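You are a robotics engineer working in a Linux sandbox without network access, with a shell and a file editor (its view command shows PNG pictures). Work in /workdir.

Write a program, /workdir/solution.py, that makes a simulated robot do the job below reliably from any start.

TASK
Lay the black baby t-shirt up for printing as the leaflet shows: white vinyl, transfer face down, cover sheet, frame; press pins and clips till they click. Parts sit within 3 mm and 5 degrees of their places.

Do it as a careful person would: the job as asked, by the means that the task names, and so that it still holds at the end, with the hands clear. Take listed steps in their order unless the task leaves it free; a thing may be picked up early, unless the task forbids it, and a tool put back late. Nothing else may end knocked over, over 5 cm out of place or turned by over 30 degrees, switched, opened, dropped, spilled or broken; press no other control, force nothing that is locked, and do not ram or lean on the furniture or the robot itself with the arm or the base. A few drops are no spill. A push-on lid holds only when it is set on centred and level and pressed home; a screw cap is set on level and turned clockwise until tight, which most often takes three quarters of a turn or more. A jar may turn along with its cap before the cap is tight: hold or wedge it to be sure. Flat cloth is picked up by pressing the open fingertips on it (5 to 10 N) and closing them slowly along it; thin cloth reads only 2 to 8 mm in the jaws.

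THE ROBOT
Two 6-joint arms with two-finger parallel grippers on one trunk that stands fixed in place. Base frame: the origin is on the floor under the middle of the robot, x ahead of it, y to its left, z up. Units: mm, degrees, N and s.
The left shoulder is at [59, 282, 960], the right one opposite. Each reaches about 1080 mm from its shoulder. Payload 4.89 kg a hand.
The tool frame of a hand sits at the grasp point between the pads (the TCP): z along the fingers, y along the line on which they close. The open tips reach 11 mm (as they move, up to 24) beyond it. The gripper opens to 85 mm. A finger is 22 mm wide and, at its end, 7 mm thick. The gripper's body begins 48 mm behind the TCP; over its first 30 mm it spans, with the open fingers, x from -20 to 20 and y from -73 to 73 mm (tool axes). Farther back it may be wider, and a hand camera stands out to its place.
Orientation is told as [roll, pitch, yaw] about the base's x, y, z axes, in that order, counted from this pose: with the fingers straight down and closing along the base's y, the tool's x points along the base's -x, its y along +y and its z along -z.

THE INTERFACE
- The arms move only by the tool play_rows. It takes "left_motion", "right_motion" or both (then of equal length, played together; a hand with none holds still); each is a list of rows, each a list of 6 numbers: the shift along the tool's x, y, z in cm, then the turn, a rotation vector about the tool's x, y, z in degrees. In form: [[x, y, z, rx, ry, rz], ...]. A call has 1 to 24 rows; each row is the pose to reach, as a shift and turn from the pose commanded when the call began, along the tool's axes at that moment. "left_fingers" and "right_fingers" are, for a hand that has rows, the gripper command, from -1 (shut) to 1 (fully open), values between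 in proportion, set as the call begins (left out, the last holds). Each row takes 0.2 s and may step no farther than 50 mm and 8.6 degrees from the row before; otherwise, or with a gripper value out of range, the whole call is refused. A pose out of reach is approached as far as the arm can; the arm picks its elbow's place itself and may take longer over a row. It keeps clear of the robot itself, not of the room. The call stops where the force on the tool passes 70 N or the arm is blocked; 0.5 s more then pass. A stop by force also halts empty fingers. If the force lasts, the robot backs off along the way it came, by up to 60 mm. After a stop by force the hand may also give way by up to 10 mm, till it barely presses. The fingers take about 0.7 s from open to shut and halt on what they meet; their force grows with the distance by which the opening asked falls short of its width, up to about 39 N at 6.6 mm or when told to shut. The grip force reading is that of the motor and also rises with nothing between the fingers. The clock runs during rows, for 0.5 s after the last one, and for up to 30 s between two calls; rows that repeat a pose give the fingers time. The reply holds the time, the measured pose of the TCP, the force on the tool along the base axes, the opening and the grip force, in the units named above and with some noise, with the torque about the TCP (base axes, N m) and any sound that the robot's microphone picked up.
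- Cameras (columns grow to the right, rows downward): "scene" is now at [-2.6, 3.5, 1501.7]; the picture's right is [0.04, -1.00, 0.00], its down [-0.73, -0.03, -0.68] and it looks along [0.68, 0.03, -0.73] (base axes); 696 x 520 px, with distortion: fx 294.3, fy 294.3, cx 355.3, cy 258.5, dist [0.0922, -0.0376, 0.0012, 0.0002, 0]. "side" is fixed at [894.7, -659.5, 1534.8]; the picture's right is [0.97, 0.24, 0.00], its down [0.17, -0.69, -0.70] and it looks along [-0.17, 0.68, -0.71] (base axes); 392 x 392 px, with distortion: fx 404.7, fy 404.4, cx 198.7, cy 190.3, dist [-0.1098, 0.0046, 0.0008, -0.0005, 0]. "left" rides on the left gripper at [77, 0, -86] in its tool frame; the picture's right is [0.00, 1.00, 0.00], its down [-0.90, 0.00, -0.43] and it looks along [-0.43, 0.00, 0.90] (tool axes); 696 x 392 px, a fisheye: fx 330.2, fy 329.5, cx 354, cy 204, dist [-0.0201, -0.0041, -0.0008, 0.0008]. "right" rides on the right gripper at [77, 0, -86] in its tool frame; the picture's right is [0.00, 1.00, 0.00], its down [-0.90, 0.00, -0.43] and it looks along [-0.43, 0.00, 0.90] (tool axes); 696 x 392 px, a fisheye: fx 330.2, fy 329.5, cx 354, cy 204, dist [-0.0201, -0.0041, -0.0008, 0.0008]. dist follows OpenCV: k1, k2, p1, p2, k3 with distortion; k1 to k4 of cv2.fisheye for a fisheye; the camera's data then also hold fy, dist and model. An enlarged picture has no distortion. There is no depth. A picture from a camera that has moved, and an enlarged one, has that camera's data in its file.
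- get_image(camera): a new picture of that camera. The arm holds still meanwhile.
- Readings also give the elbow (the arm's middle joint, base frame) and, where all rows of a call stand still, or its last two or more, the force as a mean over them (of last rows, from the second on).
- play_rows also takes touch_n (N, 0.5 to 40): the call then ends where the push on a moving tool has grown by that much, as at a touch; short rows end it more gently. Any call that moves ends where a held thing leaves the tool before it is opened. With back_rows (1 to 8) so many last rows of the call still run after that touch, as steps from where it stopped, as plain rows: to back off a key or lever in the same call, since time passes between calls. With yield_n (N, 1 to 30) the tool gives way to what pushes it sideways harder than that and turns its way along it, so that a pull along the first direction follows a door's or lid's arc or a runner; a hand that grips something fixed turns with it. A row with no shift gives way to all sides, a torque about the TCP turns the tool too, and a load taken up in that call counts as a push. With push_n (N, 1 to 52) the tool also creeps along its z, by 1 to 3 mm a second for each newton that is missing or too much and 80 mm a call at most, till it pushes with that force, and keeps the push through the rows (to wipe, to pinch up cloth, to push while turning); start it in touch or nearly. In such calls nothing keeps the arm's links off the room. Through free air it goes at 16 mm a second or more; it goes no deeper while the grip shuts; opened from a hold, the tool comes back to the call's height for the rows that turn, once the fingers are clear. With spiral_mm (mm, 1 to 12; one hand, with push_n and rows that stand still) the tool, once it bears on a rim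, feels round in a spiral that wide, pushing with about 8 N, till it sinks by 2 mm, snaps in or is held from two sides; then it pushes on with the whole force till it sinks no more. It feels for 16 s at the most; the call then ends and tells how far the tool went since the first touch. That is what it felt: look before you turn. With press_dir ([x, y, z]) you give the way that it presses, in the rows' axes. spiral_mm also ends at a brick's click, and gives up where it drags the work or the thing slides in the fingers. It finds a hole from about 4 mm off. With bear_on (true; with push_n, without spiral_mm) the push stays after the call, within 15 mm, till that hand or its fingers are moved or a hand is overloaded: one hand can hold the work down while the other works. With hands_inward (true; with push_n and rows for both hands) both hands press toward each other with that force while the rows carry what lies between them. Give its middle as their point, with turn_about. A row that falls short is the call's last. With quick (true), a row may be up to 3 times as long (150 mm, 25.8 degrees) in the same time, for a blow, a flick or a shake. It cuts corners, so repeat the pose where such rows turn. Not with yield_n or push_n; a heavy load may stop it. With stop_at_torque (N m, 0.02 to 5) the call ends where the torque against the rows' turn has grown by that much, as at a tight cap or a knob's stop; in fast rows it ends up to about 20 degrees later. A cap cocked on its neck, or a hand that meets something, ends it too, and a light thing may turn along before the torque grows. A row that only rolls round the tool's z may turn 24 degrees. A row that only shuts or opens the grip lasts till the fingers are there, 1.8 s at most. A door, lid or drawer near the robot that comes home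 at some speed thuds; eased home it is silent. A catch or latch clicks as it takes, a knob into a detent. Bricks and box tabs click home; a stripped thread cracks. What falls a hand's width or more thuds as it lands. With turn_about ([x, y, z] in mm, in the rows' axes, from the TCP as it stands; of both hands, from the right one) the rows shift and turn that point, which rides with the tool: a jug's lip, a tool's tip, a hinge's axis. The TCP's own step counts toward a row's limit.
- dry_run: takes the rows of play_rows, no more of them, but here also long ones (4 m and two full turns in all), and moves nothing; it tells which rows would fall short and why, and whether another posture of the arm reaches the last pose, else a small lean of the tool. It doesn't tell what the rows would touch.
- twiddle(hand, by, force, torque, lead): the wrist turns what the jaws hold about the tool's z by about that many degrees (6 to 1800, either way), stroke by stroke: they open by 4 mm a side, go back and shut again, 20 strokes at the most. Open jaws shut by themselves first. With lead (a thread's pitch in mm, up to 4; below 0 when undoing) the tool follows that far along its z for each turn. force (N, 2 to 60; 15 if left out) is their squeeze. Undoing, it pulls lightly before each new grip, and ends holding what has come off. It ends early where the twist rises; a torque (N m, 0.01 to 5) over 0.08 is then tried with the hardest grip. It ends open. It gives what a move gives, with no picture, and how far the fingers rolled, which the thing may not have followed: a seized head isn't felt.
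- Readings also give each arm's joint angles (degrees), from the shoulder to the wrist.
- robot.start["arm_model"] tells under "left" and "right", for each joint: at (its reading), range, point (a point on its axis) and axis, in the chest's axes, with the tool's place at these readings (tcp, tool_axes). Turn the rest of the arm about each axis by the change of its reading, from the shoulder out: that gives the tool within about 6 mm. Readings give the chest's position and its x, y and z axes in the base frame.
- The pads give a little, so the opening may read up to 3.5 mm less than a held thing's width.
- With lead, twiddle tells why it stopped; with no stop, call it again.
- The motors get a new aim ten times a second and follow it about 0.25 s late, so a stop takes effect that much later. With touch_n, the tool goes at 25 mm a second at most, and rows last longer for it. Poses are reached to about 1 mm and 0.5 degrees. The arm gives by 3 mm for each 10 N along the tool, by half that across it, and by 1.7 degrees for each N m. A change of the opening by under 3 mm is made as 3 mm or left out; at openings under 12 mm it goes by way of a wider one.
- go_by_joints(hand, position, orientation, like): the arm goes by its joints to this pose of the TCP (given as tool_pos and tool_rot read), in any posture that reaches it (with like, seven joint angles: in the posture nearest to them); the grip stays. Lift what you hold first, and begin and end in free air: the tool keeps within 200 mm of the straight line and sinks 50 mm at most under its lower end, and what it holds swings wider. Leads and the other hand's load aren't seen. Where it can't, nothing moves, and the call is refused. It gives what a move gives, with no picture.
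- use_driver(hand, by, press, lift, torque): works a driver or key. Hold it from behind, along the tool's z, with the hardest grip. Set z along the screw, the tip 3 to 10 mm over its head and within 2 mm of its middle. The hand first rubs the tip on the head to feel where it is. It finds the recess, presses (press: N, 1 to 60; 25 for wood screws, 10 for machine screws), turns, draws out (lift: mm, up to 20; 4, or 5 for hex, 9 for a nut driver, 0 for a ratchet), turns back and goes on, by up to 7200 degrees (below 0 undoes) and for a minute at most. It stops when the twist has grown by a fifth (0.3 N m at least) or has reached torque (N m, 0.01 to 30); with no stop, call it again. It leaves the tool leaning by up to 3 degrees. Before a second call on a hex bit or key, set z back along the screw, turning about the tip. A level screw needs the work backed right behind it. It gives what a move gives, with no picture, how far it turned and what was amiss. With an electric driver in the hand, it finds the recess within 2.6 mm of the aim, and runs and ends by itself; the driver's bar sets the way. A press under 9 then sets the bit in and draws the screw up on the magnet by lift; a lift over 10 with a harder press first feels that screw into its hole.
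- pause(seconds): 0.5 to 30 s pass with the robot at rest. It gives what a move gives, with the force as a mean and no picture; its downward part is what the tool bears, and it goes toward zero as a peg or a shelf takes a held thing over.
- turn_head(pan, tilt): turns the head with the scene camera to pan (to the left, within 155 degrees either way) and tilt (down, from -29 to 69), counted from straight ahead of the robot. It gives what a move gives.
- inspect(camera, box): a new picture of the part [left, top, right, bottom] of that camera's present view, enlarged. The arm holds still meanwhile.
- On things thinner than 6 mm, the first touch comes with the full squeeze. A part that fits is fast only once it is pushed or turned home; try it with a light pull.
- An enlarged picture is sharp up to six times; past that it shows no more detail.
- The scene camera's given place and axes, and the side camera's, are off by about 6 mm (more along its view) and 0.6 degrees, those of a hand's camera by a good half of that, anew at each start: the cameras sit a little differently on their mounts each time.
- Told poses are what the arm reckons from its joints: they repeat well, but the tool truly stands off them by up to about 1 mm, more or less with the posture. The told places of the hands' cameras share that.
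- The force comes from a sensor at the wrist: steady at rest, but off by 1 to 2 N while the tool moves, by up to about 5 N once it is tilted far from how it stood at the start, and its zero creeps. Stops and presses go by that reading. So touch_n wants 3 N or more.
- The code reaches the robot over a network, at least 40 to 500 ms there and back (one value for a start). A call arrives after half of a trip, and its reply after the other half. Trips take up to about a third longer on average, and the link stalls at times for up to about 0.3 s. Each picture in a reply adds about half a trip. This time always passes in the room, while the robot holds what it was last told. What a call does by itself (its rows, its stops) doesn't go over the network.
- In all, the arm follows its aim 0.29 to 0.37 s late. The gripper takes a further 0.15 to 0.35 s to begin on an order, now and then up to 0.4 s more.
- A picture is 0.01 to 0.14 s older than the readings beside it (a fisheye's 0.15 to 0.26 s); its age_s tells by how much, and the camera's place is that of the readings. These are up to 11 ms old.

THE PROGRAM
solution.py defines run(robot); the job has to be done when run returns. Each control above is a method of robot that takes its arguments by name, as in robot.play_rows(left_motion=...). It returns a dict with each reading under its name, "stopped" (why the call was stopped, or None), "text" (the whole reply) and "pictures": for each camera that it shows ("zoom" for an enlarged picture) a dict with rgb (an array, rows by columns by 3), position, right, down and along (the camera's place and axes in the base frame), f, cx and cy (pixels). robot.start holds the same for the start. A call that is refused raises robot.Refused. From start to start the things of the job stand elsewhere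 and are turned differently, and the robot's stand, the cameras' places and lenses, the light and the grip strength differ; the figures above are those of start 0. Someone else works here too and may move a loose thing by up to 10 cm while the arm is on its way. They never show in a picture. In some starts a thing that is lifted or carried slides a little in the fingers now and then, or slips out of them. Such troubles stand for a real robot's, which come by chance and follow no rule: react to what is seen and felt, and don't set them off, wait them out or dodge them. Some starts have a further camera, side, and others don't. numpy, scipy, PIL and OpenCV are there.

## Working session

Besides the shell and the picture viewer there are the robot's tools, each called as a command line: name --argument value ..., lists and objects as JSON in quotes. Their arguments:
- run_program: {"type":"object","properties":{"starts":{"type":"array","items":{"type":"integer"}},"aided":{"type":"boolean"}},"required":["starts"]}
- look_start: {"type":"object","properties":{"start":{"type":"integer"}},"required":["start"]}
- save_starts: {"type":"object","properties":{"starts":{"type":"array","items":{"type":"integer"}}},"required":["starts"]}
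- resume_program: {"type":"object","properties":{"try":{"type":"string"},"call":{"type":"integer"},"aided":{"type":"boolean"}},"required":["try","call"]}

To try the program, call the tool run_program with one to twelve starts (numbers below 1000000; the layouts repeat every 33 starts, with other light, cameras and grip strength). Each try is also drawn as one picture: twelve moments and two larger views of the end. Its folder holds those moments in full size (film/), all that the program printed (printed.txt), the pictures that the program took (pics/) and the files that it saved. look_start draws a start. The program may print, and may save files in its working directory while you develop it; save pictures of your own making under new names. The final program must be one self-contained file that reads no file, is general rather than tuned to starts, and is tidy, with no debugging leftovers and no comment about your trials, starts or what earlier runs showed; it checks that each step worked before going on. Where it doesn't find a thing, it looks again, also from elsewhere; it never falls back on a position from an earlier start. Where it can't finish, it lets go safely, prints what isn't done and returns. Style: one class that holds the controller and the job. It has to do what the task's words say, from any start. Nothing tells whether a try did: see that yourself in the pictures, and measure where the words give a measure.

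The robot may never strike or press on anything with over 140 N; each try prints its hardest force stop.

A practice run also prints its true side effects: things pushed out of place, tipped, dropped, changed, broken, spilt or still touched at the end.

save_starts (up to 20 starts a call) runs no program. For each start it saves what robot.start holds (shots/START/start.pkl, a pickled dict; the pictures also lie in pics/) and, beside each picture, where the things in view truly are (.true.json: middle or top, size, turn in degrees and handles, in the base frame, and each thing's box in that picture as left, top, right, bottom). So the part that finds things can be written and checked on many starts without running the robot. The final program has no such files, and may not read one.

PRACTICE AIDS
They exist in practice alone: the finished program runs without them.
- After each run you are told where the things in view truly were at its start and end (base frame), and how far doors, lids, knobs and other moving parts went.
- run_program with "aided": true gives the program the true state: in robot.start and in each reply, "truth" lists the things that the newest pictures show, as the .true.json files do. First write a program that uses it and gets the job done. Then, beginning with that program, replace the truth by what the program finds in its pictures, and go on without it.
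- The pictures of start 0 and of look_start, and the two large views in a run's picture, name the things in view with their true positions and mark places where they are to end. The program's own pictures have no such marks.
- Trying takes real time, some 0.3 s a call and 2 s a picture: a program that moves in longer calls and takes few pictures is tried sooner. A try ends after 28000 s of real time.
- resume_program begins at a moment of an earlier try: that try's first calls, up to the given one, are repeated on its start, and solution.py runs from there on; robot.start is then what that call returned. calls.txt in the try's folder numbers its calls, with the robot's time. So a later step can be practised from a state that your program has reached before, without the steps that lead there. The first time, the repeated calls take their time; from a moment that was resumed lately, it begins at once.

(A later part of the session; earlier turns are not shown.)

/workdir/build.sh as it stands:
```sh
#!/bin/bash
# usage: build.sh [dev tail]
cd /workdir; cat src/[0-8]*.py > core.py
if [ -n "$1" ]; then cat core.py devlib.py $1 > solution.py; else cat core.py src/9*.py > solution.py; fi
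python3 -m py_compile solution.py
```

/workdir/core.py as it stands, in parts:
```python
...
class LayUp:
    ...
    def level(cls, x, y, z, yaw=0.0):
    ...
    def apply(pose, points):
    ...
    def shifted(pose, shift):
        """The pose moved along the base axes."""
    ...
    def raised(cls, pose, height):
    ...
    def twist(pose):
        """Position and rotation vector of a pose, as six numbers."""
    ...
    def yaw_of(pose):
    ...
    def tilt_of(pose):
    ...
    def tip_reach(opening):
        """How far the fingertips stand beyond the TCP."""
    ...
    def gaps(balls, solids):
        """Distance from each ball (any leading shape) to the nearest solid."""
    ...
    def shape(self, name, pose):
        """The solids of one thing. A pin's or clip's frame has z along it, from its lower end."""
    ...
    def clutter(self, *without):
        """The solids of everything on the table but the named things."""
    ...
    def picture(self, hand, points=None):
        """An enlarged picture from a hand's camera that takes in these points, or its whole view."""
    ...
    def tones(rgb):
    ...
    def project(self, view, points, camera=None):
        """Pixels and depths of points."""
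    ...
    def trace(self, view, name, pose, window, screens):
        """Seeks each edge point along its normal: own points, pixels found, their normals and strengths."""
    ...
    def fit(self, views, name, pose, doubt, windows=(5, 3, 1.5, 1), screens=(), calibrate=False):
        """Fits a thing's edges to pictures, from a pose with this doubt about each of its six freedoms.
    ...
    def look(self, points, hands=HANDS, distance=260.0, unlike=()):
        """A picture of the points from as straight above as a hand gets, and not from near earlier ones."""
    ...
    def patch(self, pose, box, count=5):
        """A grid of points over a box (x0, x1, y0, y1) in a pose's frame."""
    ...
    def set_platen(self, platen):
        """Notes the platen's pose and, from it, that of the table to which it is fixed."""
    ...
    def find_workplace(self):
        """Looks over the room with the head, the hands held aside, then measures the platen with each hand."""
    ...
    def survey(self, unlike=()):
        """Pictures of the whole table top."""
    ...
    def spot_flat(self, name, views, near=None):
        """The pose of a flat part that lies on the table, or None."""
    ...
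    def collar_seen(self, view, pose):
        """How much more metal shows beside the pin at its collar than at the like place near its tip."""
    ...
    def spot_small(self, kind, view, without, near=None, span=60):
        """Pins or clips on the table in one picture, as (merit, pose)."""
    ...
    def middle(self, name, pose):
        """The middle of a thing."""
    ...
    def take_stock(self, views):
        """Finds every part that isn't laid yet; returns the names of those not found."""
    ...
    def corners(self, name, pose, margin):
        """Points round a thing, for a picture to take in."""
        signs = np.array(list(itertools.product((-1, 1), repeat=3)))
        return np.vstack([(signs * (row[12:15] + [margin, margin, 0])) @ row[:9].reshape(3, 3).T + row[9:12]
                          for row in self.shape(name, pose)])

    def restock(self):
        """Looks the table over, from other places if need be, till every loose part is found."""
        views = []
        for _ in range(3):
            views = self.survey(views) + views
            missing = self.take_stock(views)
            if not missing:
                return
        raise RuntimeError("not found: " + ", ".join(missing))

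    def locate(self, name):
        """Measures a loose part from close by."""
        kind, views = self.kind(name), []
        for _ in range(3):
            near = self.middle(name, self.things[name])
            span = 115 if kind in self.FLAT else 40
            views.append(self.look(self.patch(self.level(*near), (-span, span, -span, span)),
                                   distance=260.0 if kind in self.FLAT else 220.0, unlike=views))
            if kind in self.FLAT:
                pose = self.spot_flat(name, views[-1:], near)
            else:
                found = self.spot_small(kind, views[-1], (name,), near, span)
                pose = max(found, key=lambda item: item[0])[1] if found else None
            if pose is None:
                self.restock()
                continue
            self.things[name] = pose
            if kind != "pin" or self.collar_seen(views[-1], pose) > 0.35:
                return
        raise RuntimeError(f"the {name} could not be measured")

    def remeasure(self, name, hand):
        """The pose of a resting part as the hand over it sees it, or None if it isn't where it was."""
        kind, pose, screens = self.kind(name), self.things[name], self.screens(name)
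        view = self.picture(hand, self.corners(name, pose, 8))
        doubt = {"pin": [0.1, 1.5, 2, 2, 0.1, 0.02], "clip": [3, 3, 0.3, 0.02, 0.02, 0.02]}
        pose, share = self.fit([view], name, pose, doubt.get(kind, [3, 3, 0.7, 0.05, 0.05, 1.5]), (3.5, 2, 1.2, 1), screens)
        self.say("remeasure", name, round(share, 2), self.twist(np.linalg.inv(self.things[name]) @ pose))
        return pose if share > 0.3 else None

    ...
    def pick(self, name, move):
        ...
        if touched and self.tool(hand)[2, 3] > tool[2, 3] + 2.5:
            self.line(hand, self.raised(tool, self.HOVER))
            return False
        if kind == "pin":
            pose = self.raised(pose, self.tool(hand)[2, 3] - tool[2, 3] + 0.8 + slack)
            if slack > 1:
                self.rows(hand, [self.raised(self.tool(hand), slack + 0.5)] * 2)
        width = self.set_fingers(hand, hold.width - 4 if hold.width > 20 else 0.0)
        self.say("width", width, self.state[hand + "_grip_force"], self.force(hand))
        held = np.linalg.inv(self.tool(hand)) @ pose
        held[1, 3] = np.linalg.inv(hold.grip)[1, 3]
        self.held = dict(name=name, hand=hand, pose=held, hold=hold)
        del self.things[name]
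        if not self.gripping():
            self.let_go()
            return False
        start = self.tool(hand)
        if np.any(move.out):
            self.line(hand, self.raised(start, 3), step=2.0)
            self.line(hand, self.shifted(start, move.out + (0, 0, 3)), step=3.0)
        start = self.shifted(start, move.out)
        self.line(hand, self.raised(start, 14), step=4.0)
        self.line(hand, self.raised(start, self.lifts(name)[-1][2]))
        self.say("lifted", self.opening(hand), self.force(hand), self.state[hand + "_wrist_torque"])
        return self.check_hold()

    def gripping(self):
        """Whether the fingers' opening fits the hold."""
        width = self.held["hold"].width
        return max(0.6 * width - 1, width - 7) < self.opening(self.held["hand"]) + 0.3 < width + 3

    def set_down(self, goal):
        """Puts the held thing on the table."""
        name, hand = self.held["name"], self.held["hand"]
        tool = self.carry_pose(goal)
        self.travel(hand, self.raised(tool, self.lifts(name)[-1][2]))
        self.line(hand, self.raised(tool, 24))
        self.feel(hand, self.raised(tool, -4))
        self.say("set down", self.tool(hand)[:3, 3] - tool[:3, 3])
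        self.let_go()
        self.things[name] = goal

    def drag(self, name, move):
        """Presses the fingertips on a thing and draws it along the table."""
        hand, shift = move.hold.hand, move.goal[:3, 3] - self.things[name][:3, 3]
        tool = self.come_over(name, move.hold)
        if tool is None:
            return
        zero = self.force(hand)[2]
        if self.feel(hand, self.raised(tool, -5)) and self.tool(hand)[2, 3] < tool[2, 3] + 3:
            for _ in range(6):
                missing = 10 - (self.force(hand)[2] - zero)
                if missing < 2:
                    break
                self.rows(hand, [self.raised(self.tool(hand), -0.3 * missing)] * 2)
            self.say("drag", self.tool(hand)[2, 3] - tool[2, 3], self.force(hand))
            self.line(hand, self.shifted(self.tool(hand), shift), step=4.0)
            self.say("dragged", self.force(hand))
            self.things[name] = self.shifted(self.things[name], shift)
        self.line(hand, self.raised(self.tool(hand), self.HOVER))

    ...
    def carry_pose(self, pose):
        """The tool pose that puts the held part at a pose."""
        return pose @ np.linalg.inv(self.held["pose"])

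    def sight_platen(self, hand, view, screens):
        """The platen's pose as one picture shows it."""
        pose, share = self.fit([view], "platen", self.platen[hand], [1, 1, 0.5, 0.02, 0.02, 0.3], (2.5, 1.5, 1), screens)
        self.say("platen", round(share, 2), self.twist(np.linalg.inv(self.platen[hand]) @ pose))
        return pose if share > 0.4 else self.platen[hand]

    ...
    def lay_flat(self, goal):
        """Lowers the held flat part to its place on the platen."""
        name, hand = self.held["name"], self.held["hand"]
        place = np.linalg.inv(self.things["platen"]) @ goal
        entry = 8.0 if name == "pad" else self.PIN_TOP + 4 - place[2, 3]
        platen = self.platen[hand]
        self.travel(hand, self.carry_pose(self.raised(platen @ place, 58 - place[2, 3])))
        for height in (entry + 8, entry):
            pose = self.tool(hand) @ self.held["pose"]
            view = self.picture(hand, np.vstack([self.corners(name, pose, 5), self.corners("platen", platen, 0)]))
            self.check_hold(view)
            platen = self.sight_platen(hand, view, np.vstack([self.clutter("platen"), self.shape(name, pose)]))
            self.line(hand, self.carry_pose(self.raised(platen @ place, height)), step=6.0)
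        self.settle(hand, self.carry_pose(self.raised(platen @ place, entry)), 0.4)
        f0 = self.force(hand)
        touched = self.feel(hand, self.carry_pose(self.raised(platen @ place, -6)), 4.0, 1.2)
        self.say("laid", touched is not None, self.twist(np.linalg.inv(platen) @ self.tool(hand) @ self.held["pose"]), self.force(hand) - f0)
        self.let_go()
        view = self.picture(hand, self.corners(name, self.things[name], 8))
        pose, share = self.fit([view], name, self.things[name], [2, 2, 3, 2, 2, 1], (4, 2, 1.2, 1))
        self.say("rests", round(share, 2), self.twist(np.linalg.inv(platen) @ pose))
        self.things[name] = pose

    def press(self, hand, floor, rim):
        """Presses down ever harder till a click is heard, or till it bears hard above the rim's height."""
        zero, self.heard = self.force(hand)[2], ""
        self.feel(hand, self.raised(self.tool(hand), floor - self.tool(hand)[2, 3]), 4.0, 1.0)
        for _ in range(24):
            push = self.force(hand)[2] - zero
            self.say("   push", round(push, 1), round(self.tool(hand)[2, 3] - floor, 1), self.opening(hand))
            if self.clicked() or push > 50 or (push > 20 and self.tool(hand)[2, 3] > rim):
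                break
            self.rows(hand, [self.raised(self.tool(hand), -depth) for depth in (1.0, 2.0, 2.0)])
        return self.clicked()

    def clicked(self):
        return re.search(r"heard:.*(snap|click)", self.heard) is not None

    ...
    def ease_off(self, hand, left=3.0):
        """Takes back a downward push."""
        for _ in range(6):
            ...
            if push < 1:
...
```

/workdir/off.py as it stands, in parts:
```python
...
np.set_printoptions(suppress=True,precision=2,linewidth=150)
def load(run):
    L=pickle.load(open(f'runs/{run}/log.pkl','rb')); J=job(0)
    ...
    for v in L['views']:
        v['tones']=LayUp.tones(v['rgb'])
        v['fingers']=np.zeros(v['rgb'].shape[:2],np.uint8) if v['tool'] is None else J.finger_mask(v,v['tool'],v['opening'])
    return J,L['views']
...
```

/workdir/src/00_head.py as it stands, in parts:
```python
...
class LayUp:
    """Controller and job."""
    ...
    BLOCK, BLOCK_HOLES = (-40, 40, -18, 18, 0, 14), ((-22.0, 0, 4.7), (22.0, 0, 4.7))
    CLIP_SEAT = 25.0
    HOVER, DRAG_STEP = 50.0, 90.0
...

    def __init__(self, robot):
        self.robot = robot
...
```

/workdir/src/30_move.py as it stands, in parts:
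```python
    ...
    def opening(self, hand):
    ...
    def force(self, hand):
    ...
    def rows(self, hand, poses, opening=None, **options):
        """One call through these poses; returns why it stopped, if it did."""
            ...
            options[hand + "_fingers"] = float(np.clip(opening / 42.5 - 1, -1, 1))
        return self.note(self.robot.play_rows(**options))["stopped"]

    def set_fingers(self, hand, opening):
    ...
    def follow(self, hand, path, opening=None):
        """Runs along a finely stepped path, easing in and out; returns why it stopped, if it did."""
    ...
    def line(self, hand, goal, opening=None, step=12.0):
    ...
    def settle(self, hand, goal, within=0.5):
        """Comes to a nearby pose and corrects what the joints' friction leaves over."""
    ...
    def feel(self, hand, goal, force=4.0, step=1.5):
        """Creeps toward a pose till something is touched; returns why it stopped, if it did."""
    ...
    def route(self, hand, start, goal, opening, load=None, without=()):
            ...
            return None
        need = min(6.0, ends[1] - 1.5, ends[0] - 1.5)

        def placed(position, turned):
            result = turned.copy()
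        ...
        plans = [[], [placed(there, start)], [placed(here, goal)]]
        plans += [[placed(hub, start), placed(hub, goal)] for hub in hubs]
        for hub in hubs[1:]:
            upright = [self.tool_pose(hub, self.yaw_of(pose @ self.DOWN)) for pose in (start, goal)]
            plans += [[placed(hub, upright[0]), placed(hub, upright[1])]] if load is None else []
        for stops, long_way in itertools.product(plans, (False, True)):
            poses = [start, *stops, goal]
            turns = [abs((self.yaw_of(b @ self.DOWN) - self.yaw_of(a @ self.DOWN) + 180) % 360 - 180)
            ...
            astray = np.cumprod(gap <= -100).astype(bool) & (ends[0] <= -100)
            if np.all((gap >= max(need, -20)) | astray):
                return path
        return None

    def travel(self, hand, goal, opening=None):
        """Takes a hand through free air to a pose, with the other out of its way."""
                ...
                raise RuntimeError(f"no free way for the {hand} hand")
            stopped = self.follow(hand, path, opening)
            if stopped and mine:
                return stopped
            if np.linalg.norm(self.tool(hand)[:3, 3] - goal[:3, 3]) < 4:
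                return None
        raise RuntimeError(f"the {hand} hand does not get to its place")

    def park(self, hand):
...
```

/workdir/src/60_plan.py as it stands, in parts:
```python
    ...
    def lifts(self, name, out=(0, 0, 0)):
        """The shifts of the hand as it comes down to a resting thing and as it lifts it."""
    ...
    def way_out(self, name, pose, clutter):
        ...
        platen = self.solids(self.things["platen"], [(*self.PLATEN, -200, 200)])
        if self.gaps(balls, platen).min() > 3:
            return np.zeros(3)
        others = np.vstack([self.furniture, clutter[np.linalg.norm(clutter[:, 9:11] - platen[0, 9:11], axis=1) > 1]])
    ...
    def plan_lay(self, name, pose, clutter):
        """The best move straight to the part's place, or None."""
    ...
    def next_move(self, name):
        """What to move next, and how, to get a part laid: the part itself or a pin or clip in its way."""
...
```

```bash
cd /workdir && python3 - <<'E'
import re
def sub(f,a,b,n=1):
    s=open(f).read(); assert a in s,(f,a); open(f,'w').write(s.replace(a,b,n))
sub('src/00_head.py','CLIP_SEAT = 25.0','CLIP_SEAT = 27.0')
sub('src/00_head.py','''    def __init__(self, robot):''','''    class Setback(Exception):
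        """A step went wrong and may be tried again."""

    def __init__(self, robot):''')
sub('src/30_move.py','''        need = min(6.0, ends[1] - 1.5, ends[0] - 1.5)

''','''
''')
sub('src/30_move.py','''        plans += [[placed(hub, start), placed(hub, goal)] for hub in hubs]
''','''        plans += [[placed((*here[:2], z), start), placed((*there[:2], z), goal)] for z in (high, high + 35)]
        plans += [[placed(hub, start), placed(hub, goal)] for hub in hubs]
''')
sub('src/30_move.py','''        for stops, long_way in itertools.product(plans, (False, True)):
''','''        best = (min(6.0, ends.min() - 1.5), None)
        for stops, long_way in itertools.product(plans, (False, True)):
''')
sub('src/30_move.py','''            if np.all((gap >= max(need, -20)) | astray):
                return path
        return None
''','''            least = gap[~astray].min()
            if least > max(best[0], -20):
                best = (least + 1, path)
                if least > min(14.0, ends.min() - 1.5):
                    break
        return best[1]
''')
sub('src/30_move.py','''        return self.note(self.robot.play_rows(**options))["stopped"]
''','''        stopped = self.note(self.robot.play_rows(**options))["stopped"]
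        if self.held and self.held["hand"] == hand and not self.gripping():
            raise self.Setback(f"the {self.held['name']} left the fingers")
        return stopped
''')
sub('src/30_move.py','''            stopped = self.follow(hand, path, opening)
            if stopped and mine:
                return stopped
            if np.linalg.norm(self.tool(hand)[:3, 3] - goal[:3, 3]) < 4:
                return None
''','''            self.follow(hand, path, opening)
            if np.linalg.norm(self.tool(hand)[:3, 3] - goal[:3, 3]) < 4:
                return
''')
sub('src/60_plan.py','''        if self.gaps(balls, platen).min() > 3:
''','''        if self.gaps(balls, platen).min() > 3 or balls[:, 2].max() > self.things["platen"][2, 3] + 12:
''')
E
cat > src/70_skills.py <<'E'

    # ------------------------------------------------------------------ measuring a part

    def corners(self, name, pose, margin):
        """Points round a thing, for a picture to take in."""
        signs = np.array(list(itertools.product((-1, 1), repeat=3)))
        return np.vstack([(signs * (row[12:15] + [margin, margin, 0])) @ row[:9].reshape(3, 3).T + row[9:12]
                          for row in self.shape(name, pose)])

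    def restock(self):
        """Looks the table over, from other places if need be, till every loose part is found."""
        views = []
        for _ in range(3):
            views = self.survey(views) + views
            missing = self.take_stock(views)
            self.say("stock", missing, {n: self.middle(n, p)[:2].round().tolist() for n, p in self.things.items() if n not in self.laid})
            if not missing:
                return
        raise RuntimeError("not found: " + ", ".join(missing))

    def locate(self, name):
        """Measures a loose part from close by."""
        kind, views = self.kind(name), []
        for _ in range(3):
            near = self.middle(name, self.things[name])
            span = 115 if kind in self.FLAT else 40
            views.append(self.look(self.patch(self.level(*near), (-span, span, -span, span)),
                                   distance=260.0 if kind in self.FLAT else 220.0, unlike=views))
            if kind in self.FLAT:
                pose = self.spot_flat(name, views[-1:], near)
            else:
                found = self.spot_small(kind, views[-1], (name,), near, span)
                pose = max(found, key=lambda item: item[0])[1] if found else None
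            if pose is None:
                self.say("not where it was", name)
                self.restock()
                continue
            self.things[name] = pose
            if kind != "pin" or self.collar_seen(views[-1], pose) > 0.35:
                return
        raise self.Setback(f"the {name} could not be measured")

    def borne_out(self, view, name, pose, screens):
        """The share of a flat part's edges that a picture bears out, along its less certain axis."""
        own, pixels, normals, strength = self.trace(view, name, pose, 1.5, screens)
        at, depth = self.project(view, self.apply(pose, own))
        agree = (np.abs(np.sum((at - pixels) * normals, axis=1)) * depth / view["f"] < 0.7) & (strength > 0.3)
        moved = [np.abs(np.sum((self.project(view, self.apply(pose, own + axis))[0] - at) * normals, axis=1))
                 for axis in np.eye(3)[:2]]
        return min(agree[group].sum() / max(group.sum(), 10) for group in (moved[0] > moved[1], moved[0] <= moved[1]))

    def remeasure(self, name, hand):
        """Measures a resting part with the hand that is over it."""
        kind, pose, screens = self.kind(name), self.things[name], self.screens(name)
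        view = self.picture(hand, self.corners(name, pose, 8))
        doubt = {"pin": [0.1, 1.5, 2, 2, 0.1, 0.02], "clip": [3, 3, 0.3, 0.02, 0.02, 0.02]}
        pose, share = self.fit([view], name, pose, doubt.get(kind, [3, 3, 0.7, 0.05, 0.05, 1.5]), (3.5, 2, 1.2, 1), screens)
        self.say("remeasure", name, round(share, 2), self.twist(np.linalg.inv(self.things[name]) @ pose))
        if kind in self.FLAT:
            share = self.borne_out(view, name, pose, screens)
            self.say("   borne", round(share, 2))
        if share < 0.25:
            raise self.Setback(f"the {name} is not where it was")
        self.things[name] = pose

    def check_hold(self, view=None):
        """Measures how the held part sits in the fingers."""
        name, hand = self.held["name"], self.held["hand"]
        pose = self.tool(hand) @ self.held["pose"]
        view = view or self.picture(hand, self.corners(name, pose, 8))
        self.spy()
        if name not in self.FLAT:
            return
        pose, share = self.fit([view], name, pose, [2, 0.2, 2, 3, 3, 1], (7, 4, 2, 1.2, 1))
        self.say("hold", round(share, 2), self.twist(np.linalg.inv(self.tool(hand) @ self.held["pose"]) @ pose))
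        if share < 0.3:
            raise self.Setback(f"the {name} is not in the fingers as it should be")
        self.held["pose"] = np.linalg.inv(self.tool(hand)) @ pose

    def sight_platen(self, hand, view, screens):
        """The platen's pose as one picture shows it."""
        pose, share = self.fit([view], "platen", self.platen[hand], [1, 1, 0.5, 0.02, 0.02, 0.3], (2.5, 1.5, 1), screens)
        self.say("platen", round(share, 2), self.twist(np.linalg.inv(self.platen[hand]) @ pose))
        return pose if share > 0.4 else self.platen[hand]

    # ------------------------------------------------------------------ taking and carrying

    def come_over(self, name, hold):
        """Brings a hand down to just over its hold on a resting thing; returns that hold's pose."""
        self.travel(hold.hand, self.raised(self.things[name] @ hold.grip, self.HOVER), hold.opening)
        self.remeasure(name, hold.hand)
        tool = self.things[name] @ hold.grip
        self.line(hold.hand, self.raised(tool, 26))
        self.settle(hold.hand, self.raised(tool, 26))
        return tool

    def pick(self, name, move):
        """Grips a resting part and lifts it."""
        hold, hand, kind = move.hold, move.hold.hand, self.kind(name)
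        tool = self.come_over(name, hold)
        pose = self.things[name]
        slack = (self.tip_reach(hold.opening) - self.tip_reach(hold.width)) * tool[2, 2]
        touched = self.feel(hand, self.raised(tool, -3.5 - slack if kind == "pin" else 0.0))
        self.say("down", touched is not None, self.tool(hand)[:3, 3] - tool[:3, 3], self.force(hand))
        if touched and self.tool(hand)[2, 3] > tool[2, 3] + 2.5:
            raise self.Setback(f"the fingers met something over the {name}")
        if kind == "pin":
            pose = self.raised(pose, self.tool(hand)[2, 3] - tool[2, 3] + 0.8 + slack)
            if slack > 1:
                self.rows(hand, [self.raised(self.tool(hand), slack + 0.5)] * 2)
        self.set_fingers(hand, hold.width - 4 if hold.width > 20 else 0.0)
        self.say("width", self.state[hand + "_width"], self.state[hand + "_grip_force"], self.force(hand))
        held = np.linalg.inv(self.tool(hand)) @ pose
        held[1, 3] = np.linalg.inv(hold.grip)[1, 3]
        self.held = dict(name=name, hand=hand, pose=held, hold=hold)
        del self.things[name]
        if not self.gripping():
            raise self.Setback(f"the fingers missed the {name}")
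        start = self.tool(hand)
        if np.any(move.out):
            self.line(hand, self.raised(start, 3), step=2.0)
            self.line(hand, self.shifted(start, move.out + (0, 0, 3)), step=3.0)
        start = self.shifted(start, move.out)
        self.line(hand, self.raised(start, 14), step=4.0)
        self.line(hand, self.raised(start, self.lifts(name)[-1][2]))
        self.say("lifted", self.opening(hand), self.force(hand), self.state[hand + "_wrist_torque"])
        self.check_hold()

    def gripping(self):
        """Whether the fingers' opening fits the hold."""
        width = self.held["hold"].width
        return max(0.35 * width, width - 7) < self.opening(self.held["hand"]) < width + 3

    def carry_pose(self, pose):
        """The tool pose that puts the held part at a pose."""
        return pose @ np.linalg.inv(self.held["pose"])

    def let_go(self):
        """Opens the fingers and lifts the hand off."""
        held, self.held = self.held, None
        hand = held["hand"]
        self.things[held["name"]] = self.tool(hand) @ held["pose"]
        self.set_fingers(hand, held["hold"].opening)
        self.line(hand, self.raised(self.tool(hand), self.HOVER))

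    def set_down(self, goal):
        """Puts the held thing on the table."""
        name, hand = self.held["name"], self.held["hand"]
        self.travel(hand, self.raised(self.carry_pose(goal), self.lifts(name)[-1][2]))
        self.check_hold()
        tool = self.carry_pose(goal)
        self.line(hand, self.raised(tool, 24))
        self.feel(hand, self.raised(tool, -4))
        self.say("set down", self.tool(hand)[:3, 3] - tool[:3, 3])
        self.let_go()
        self.things[name] = goal

    def drag(self, name, move):
        """Presses the fingertips on a thing and draws it along the table."""
        hand, shift = move.hold.hand, move.goal[:3, 3] - self.things[name][:3, 3]
        tool = self.come_over(name, move.hold)
        zero = self.force(hand)[2]
        if not self.feel(hand, self.raised(tool, -5)) or self.tool(hand)[2, 3] > tool[2, 3] + 3:
            raise self.Setback(f"the fingertips did not land on the {name}")
        for _ in range(6):
            missing = 10 - (self.force(hand)[2] - zero)
            if missing < 2:
                break
            self.rows(hand, [self.raised(self.tool(hand), -0.3 * missing)] * 2)
        self.say("drag", self.tool(hand)[2, 3] - tool[2, 3], self.force(hand))
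        self.line(hand, self.shifted(self.tool(hand), shift), step=4.0)
        self.say("dragged", self.force(hand))
        self.things[name] = self.shifted(self.things[name], shift)
        self.line(hand, self.raised(self.tool(hand), self.HOVER))

    # ------------------------------------------------------------------ laying and pressing home

    def lay_flat(self, goal):
        """Lowers the held flat part to its place on the platen."""
        name, hand = self.held["name"], self.held["hand"]
        place = np.linalg.inv(self.things["platen"]) @ goal
        entry = 8.0 if name == "pad" else self.PIN_TOP + 4 - place[2, 3]
        platen = self.platen[hand]
        self.travel(hand, self.carry_pose(self.raised(platen @ place, 58 - place[2, 3])))
        for height in (entry + 8, entry):
            pose = self.tool(hand) @ self.held["pose"]
            view = self.picture(hand, np.vstack([self.corners(name, pose, 5), self.corners("platen", platen, 0)]))
            self.check_hold(view)
            platen = self.sight_platen(hand, view, np.vstack([self.clutter("platen"), self.shape(name, pose)]))
            self.line(hand, self.carry_pose(self.raised(platen @ place, height)), step=6.0)
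        self.settle(hand, self.carry_pose(self.raised(platen @ place, entry)), 0.4)
        touched = self.feel(hand, self.carry_pose(self.raised(platen @ place, -6)), 4.0, 1.2)
        self.say("laid", touched is not None, self.twist(np.linalg.inv(platen) @ self.tool(hand) @ self.held["pose"]))
        self.let_go()
        view = self.picture(hand, self.corners(name, self.things[name], 8))
        pose, share = self.fit([view], name, self.things[name], [2, 2, 3, 2, 2, 1], (4, 2, 1.2, 1))
        self.say("rests", round(share, 2), self.twist(np.linalg.inv(platen) @ pose))
        self.spy(name)
        self.things[name] = goal

    def press(self, hand, floor, rim):
        """Presses down ever harder till a click is heard, or till it bears hard above the rim's height."""
        zero, self.heard = self.force(hand)[2], ""
        self.feel(hand, self.raised(self.tool(hand), floor - self.tool(hand)[2, 3]), 4.0, 1.0)
        log = []
        for _ in range(24):
            push = self.force(hand)[2] - zero
            log.append(f"{push:.0f}@{self.tool(hand)[2, 3] - floor - 2:.1f}")
            if self.clicked() or push > 50 or (push > 20 and self.tool(hand)[2, 3] > rim):
                break
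            self.rows(hand, [self.raised(self.tool(hand), -depth) for depth in (1.0, 2.0, 2.0)])
        self.say("   push", *log)
        return self.clicked()

    def clicked(self):
        return re.search(r"heard:.*(snap|click)", self.heard) is not None

    def push_home(self, goal):
        """Sets the held pin into its hole or the held clip onto its post and presses till it clicks."""
        name, hand = self.held["name"], self.held["hand"]
        entry = self.PIN_STUB if self.kind(name) == "pin" else self.POST_TOP - self.CLIP_SEAT
        place = self.platen[hand] @ np.linalg.inv(self.things["platen"]) @ goal
        self.travel(hand, self.raised(self.carry_pose(place), self.HOVER + 10))
        self.check_hold()
        tool = self.carry_pose(place)
        for aside in self.SEARCH:
            over = self.shifted(tool, (*aside, entry + 3))
            self.line(hand, over)
            self.settle(hand, over, 0.4)
            self.picture(hand, self.corners(name, self.raised(place, entry), 14))
            self.spy()
            clicked = self.press(hand, tool[2, 3] - 2, tool[2, 3] + entry - 2.5)
            if clicked or self.tool(hand)[2, 3] < tool[2, 3] + entry - 2.5:
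                break
            self.line(hand, over)
        self.say("pushed", clicked, self.twist(np.linalg.inv(place) @ self.tool(hand) @ self.held["pose"]), self.opening(hand))
        self.ease_off(hand)
        self.let_go()
        self.things[name] = goal
        self.picture(hand, self.corners(name, place, 14))
        self.spy(name)
        if not clicked:
            raise RuntimeError(f"the {name} did not click")

    def ease_off(self, hand, left=3.0):
        """Takes back a downward push."""
        for _ in range(6):
            push = self.force(hand)[2] - left
            if push < 1:
                return
            self.rows(hand, [self.raised(self.tool(hand), 0.3 * push)] * 2)

    # ------------------------------------------------------------------ the job

    def choose(self, kind):
        """Of the loose parts of a kind, the one that is easiest to lay."""
        names = [name for name in self.PARTS if self.kind(name) == kind and name not in self.laid]
        if len(names) == 1:
            return names[0]
        moves = {name: self.plan_lay(name, self.things[name], self.clutter(name)) for name in names}
        return min(names, key=lambda name: moves[name].hold.cost if moves[name] else np.inf)

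    def advance(self, kind):
        """Makes one move toward laying a part of a kind."""
        name = self.choose(kind)
        self.locate(name)
        thing, move = self.next_move(name)
        if thing != name:
            self.locate(thing)
            thing, move = self.next_move(name)
        if move is None:
            raise self.Setback(f"no way was found to take the {name}")
        self.say("MOVE", thing, move.how, move.hold.hand, "lean", np.degrees(np.arcsin((self.things[thing] @ move.hold.grip)[2, 0])).round(), "w", move.hold.width, "out", move.out, "from", self.show(self.things[thing]), "goal", self.show(move.goal))
        if move.how == "drag":
            self.drag(thing, move)
            return
        self.pick(thing, move)
        if move.how == "shift":
            self.set_down(move.goal)
            return
        (self.lay_flat if kind in self.FLAT else self.push_home)(move.goal)
        self.laid.append(name)

    def clear_hands(self):
        """Lets go of whatever is held and lifts both hands clear of the table."""
        if self.held:
            self.let_go()
        for hand in self.HANDS:
            low = self.table[2, 3] + 95 - self.tool(hand)[2, 3]
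            if low > 0:
                self.line(hand, self.raised(self.tool(hand), low))

    def lay_up(self):
        """Lays all parts in their order."""
        setbacks = 0
        for _ in range(80):
            waiting = [name for name in self.PARTS if name not in self.laid]
            if not waiting:
                return
            self.checkpoint(f"{waiting[0]}")
            try:
                self.advance(self.kind(waiting[0]))
            except self.Setback as setback:
                self.say("SETBACK", setback)
                setbacks += 1
                if setbacks > 4:
                    raise RuntimeError(str(setback)) from None
                self.clear_hands()
                self.restock()
E
cat > devlib.py <<'E'

import pickle, time, traceback
np.set_printoptions(suppress=True, precision=2, linewidth=250)
CK=None
class Dev(LayUp):
    def __init__(self, robot):
        if 'left' not in robot.start.get('pictures',{}) or 'right' not in robot.start['pictures']:
            robot.start['pictures']={h:dict(f=330.2,cx=354,cy=204) for h in self.HANDS}
        super().__init__(robot); self.cks={}; self.log=[]; self.truth=[]; self.ncall=0; self.t0=time.time()
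        plain=robot.inspect
        def inspect(**k):
            r=plain(**k); self.truth=r.get('truth') or []; return r
        robot.inspect=inspect
    def say(self,*a): print(f"[{self.ncall} t={self.state['time']:.0f}]",*a,flush=True)
    def note(self, r):
        self.ncall+=1
        known=('time','left_','right_','chest','head pan','left joints','right joints','hardest press')
        extra=[l for l in r['text'].split('\n') if not l.startswith(known) and 'changed by as much as was asked' not in l]
        super().note(r)
        if extra: self.say('   >>',' | '.join(extra)[:300], self.state['left_width'], self.state['right_width'])
        return r
    def enlarged(self, camera, box):
        keep={}
        def grab(rgb): keep['rgb']=rgb; return LayUp.tones(rgb)
        self.tones=grab
        v=super().enlarged(camera, box); self.ncall+=1
        v['n']=self.ncall; v['jpg']=cv2.imencode('.png',keep['rgb'])[1]
        self.log.append({**{k:x for k,x in v.items() if k not in('tones','fingers')},'tag':[f.name for f in traceback.extract_stack()][-6:-1],'things':dict(self.things),'laid':list(self.laid),'held':{k:(tuple(x) if k=='hold' else x) for k,x in self.held.items()} if self.held else None,
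            'tool':None if camera=='scene' else self.tool(camera),'opening':None if camera=='scene' else self.opening(camera),'lens_error':dict(self.lens_error),'truth':self.truth})
        return v
    def dump(self):
        pickle.dump(dict(views=self.log,lens_error=self.lens_error,platen=self.platen,table=self.table,wood=self.wood,things=self.things,laid=self.laid,cks=self.cks),open('log.pkl','wb'))
    def centre(self,name,pose):
        k=self.kind(name)
        if k in self.ROUND: return self.middle(name,pose)
        o={'pad':24.5,'shirt':28.5,'frame':0}.get(k,-10)
        return self.apply(pose,(0,o,max(t[5] for t in self.FLAT[k]['tabs'])/2))
    def spy(self,name=None):
        pose=self.things[name] if name else self.tool(self.held['hand'])@self.held['pose']
        name=name or self.held['name']; c=self.centre(name,pose)
        ts=[t for t in self.truth if self.NM.get(t['name'])==self.kind(name)]
        if ts:
            t=min(ts,key=lambda t:np.linalg.norm(t['centre']-c))
            self.say('      true-model',name,(t['centre']-c).round(1),'tilt',t['tilt'],round(self.tilt_of(pose)),'yaw',t['yaw'],round(self.yaw_of(pose)))
    def show(self,T): return np.r_[T[:3,3],self.yaw_of(T),self.tilt_of(T)].round()
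    NM={'silicone pad':'pad','black baby t-shirt':'shirt','white vinyl sheet':'vinyl','sunrise transfer card':'transfer','brown cover sheet':'cover','hold-down frame':'frame','pin block':'block','register pin':'pin','push clip':'clip'}
    KEYS=('lenses','lens_error','wood','platen','things','laid')
    def checkpoint(self,tag):
        import copy
        tag=f'c{len(self.cks)}'
        self.cks[tag]=(self.state['time'],copy.deepcopy({k:getattr(self,k) for k in self.KEYS})); self.say('==',tag,len(self.laid))
    def restore(self,blob):
        import base64
        for k,v in pickle.loads(base64.b64decode(blob)).items(): setattr(self,k,v)
        self.set_platen(self.things['platen'])
E
cat > d3.py <<'E'
def run(robot):
    J=Dev(robot)
    try:
        if CK: J.restore(CK)
        else: J.find_workplace(); J.restock()
        J.lay_up()
        for h in J.HANDS: J.park(h)
    finally:
        J.dump(); print('laid',len(J.laid),'cpu',round(time.process_time()),'wall',round(time.time()-J.t0))
E
python3 - <<'E'
s=open('/workdir/off.py').read()
s=s.replace("        v['tones']=LayUp.tones(v['rgb'])\n","        if 'jpg' in v: v['rgb']=cv2.imdecode(v.pop('jpg'),1)\n        if which is not None and not which(v): continue\n        v['tones']=LayUp.tones(v['rgb'])\n").replace("def load(run):","def load(run,which=None):")
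open('/workdir/off.py','w').write(s)
E
./build.sh d3.py
```

```text
(no output)
```

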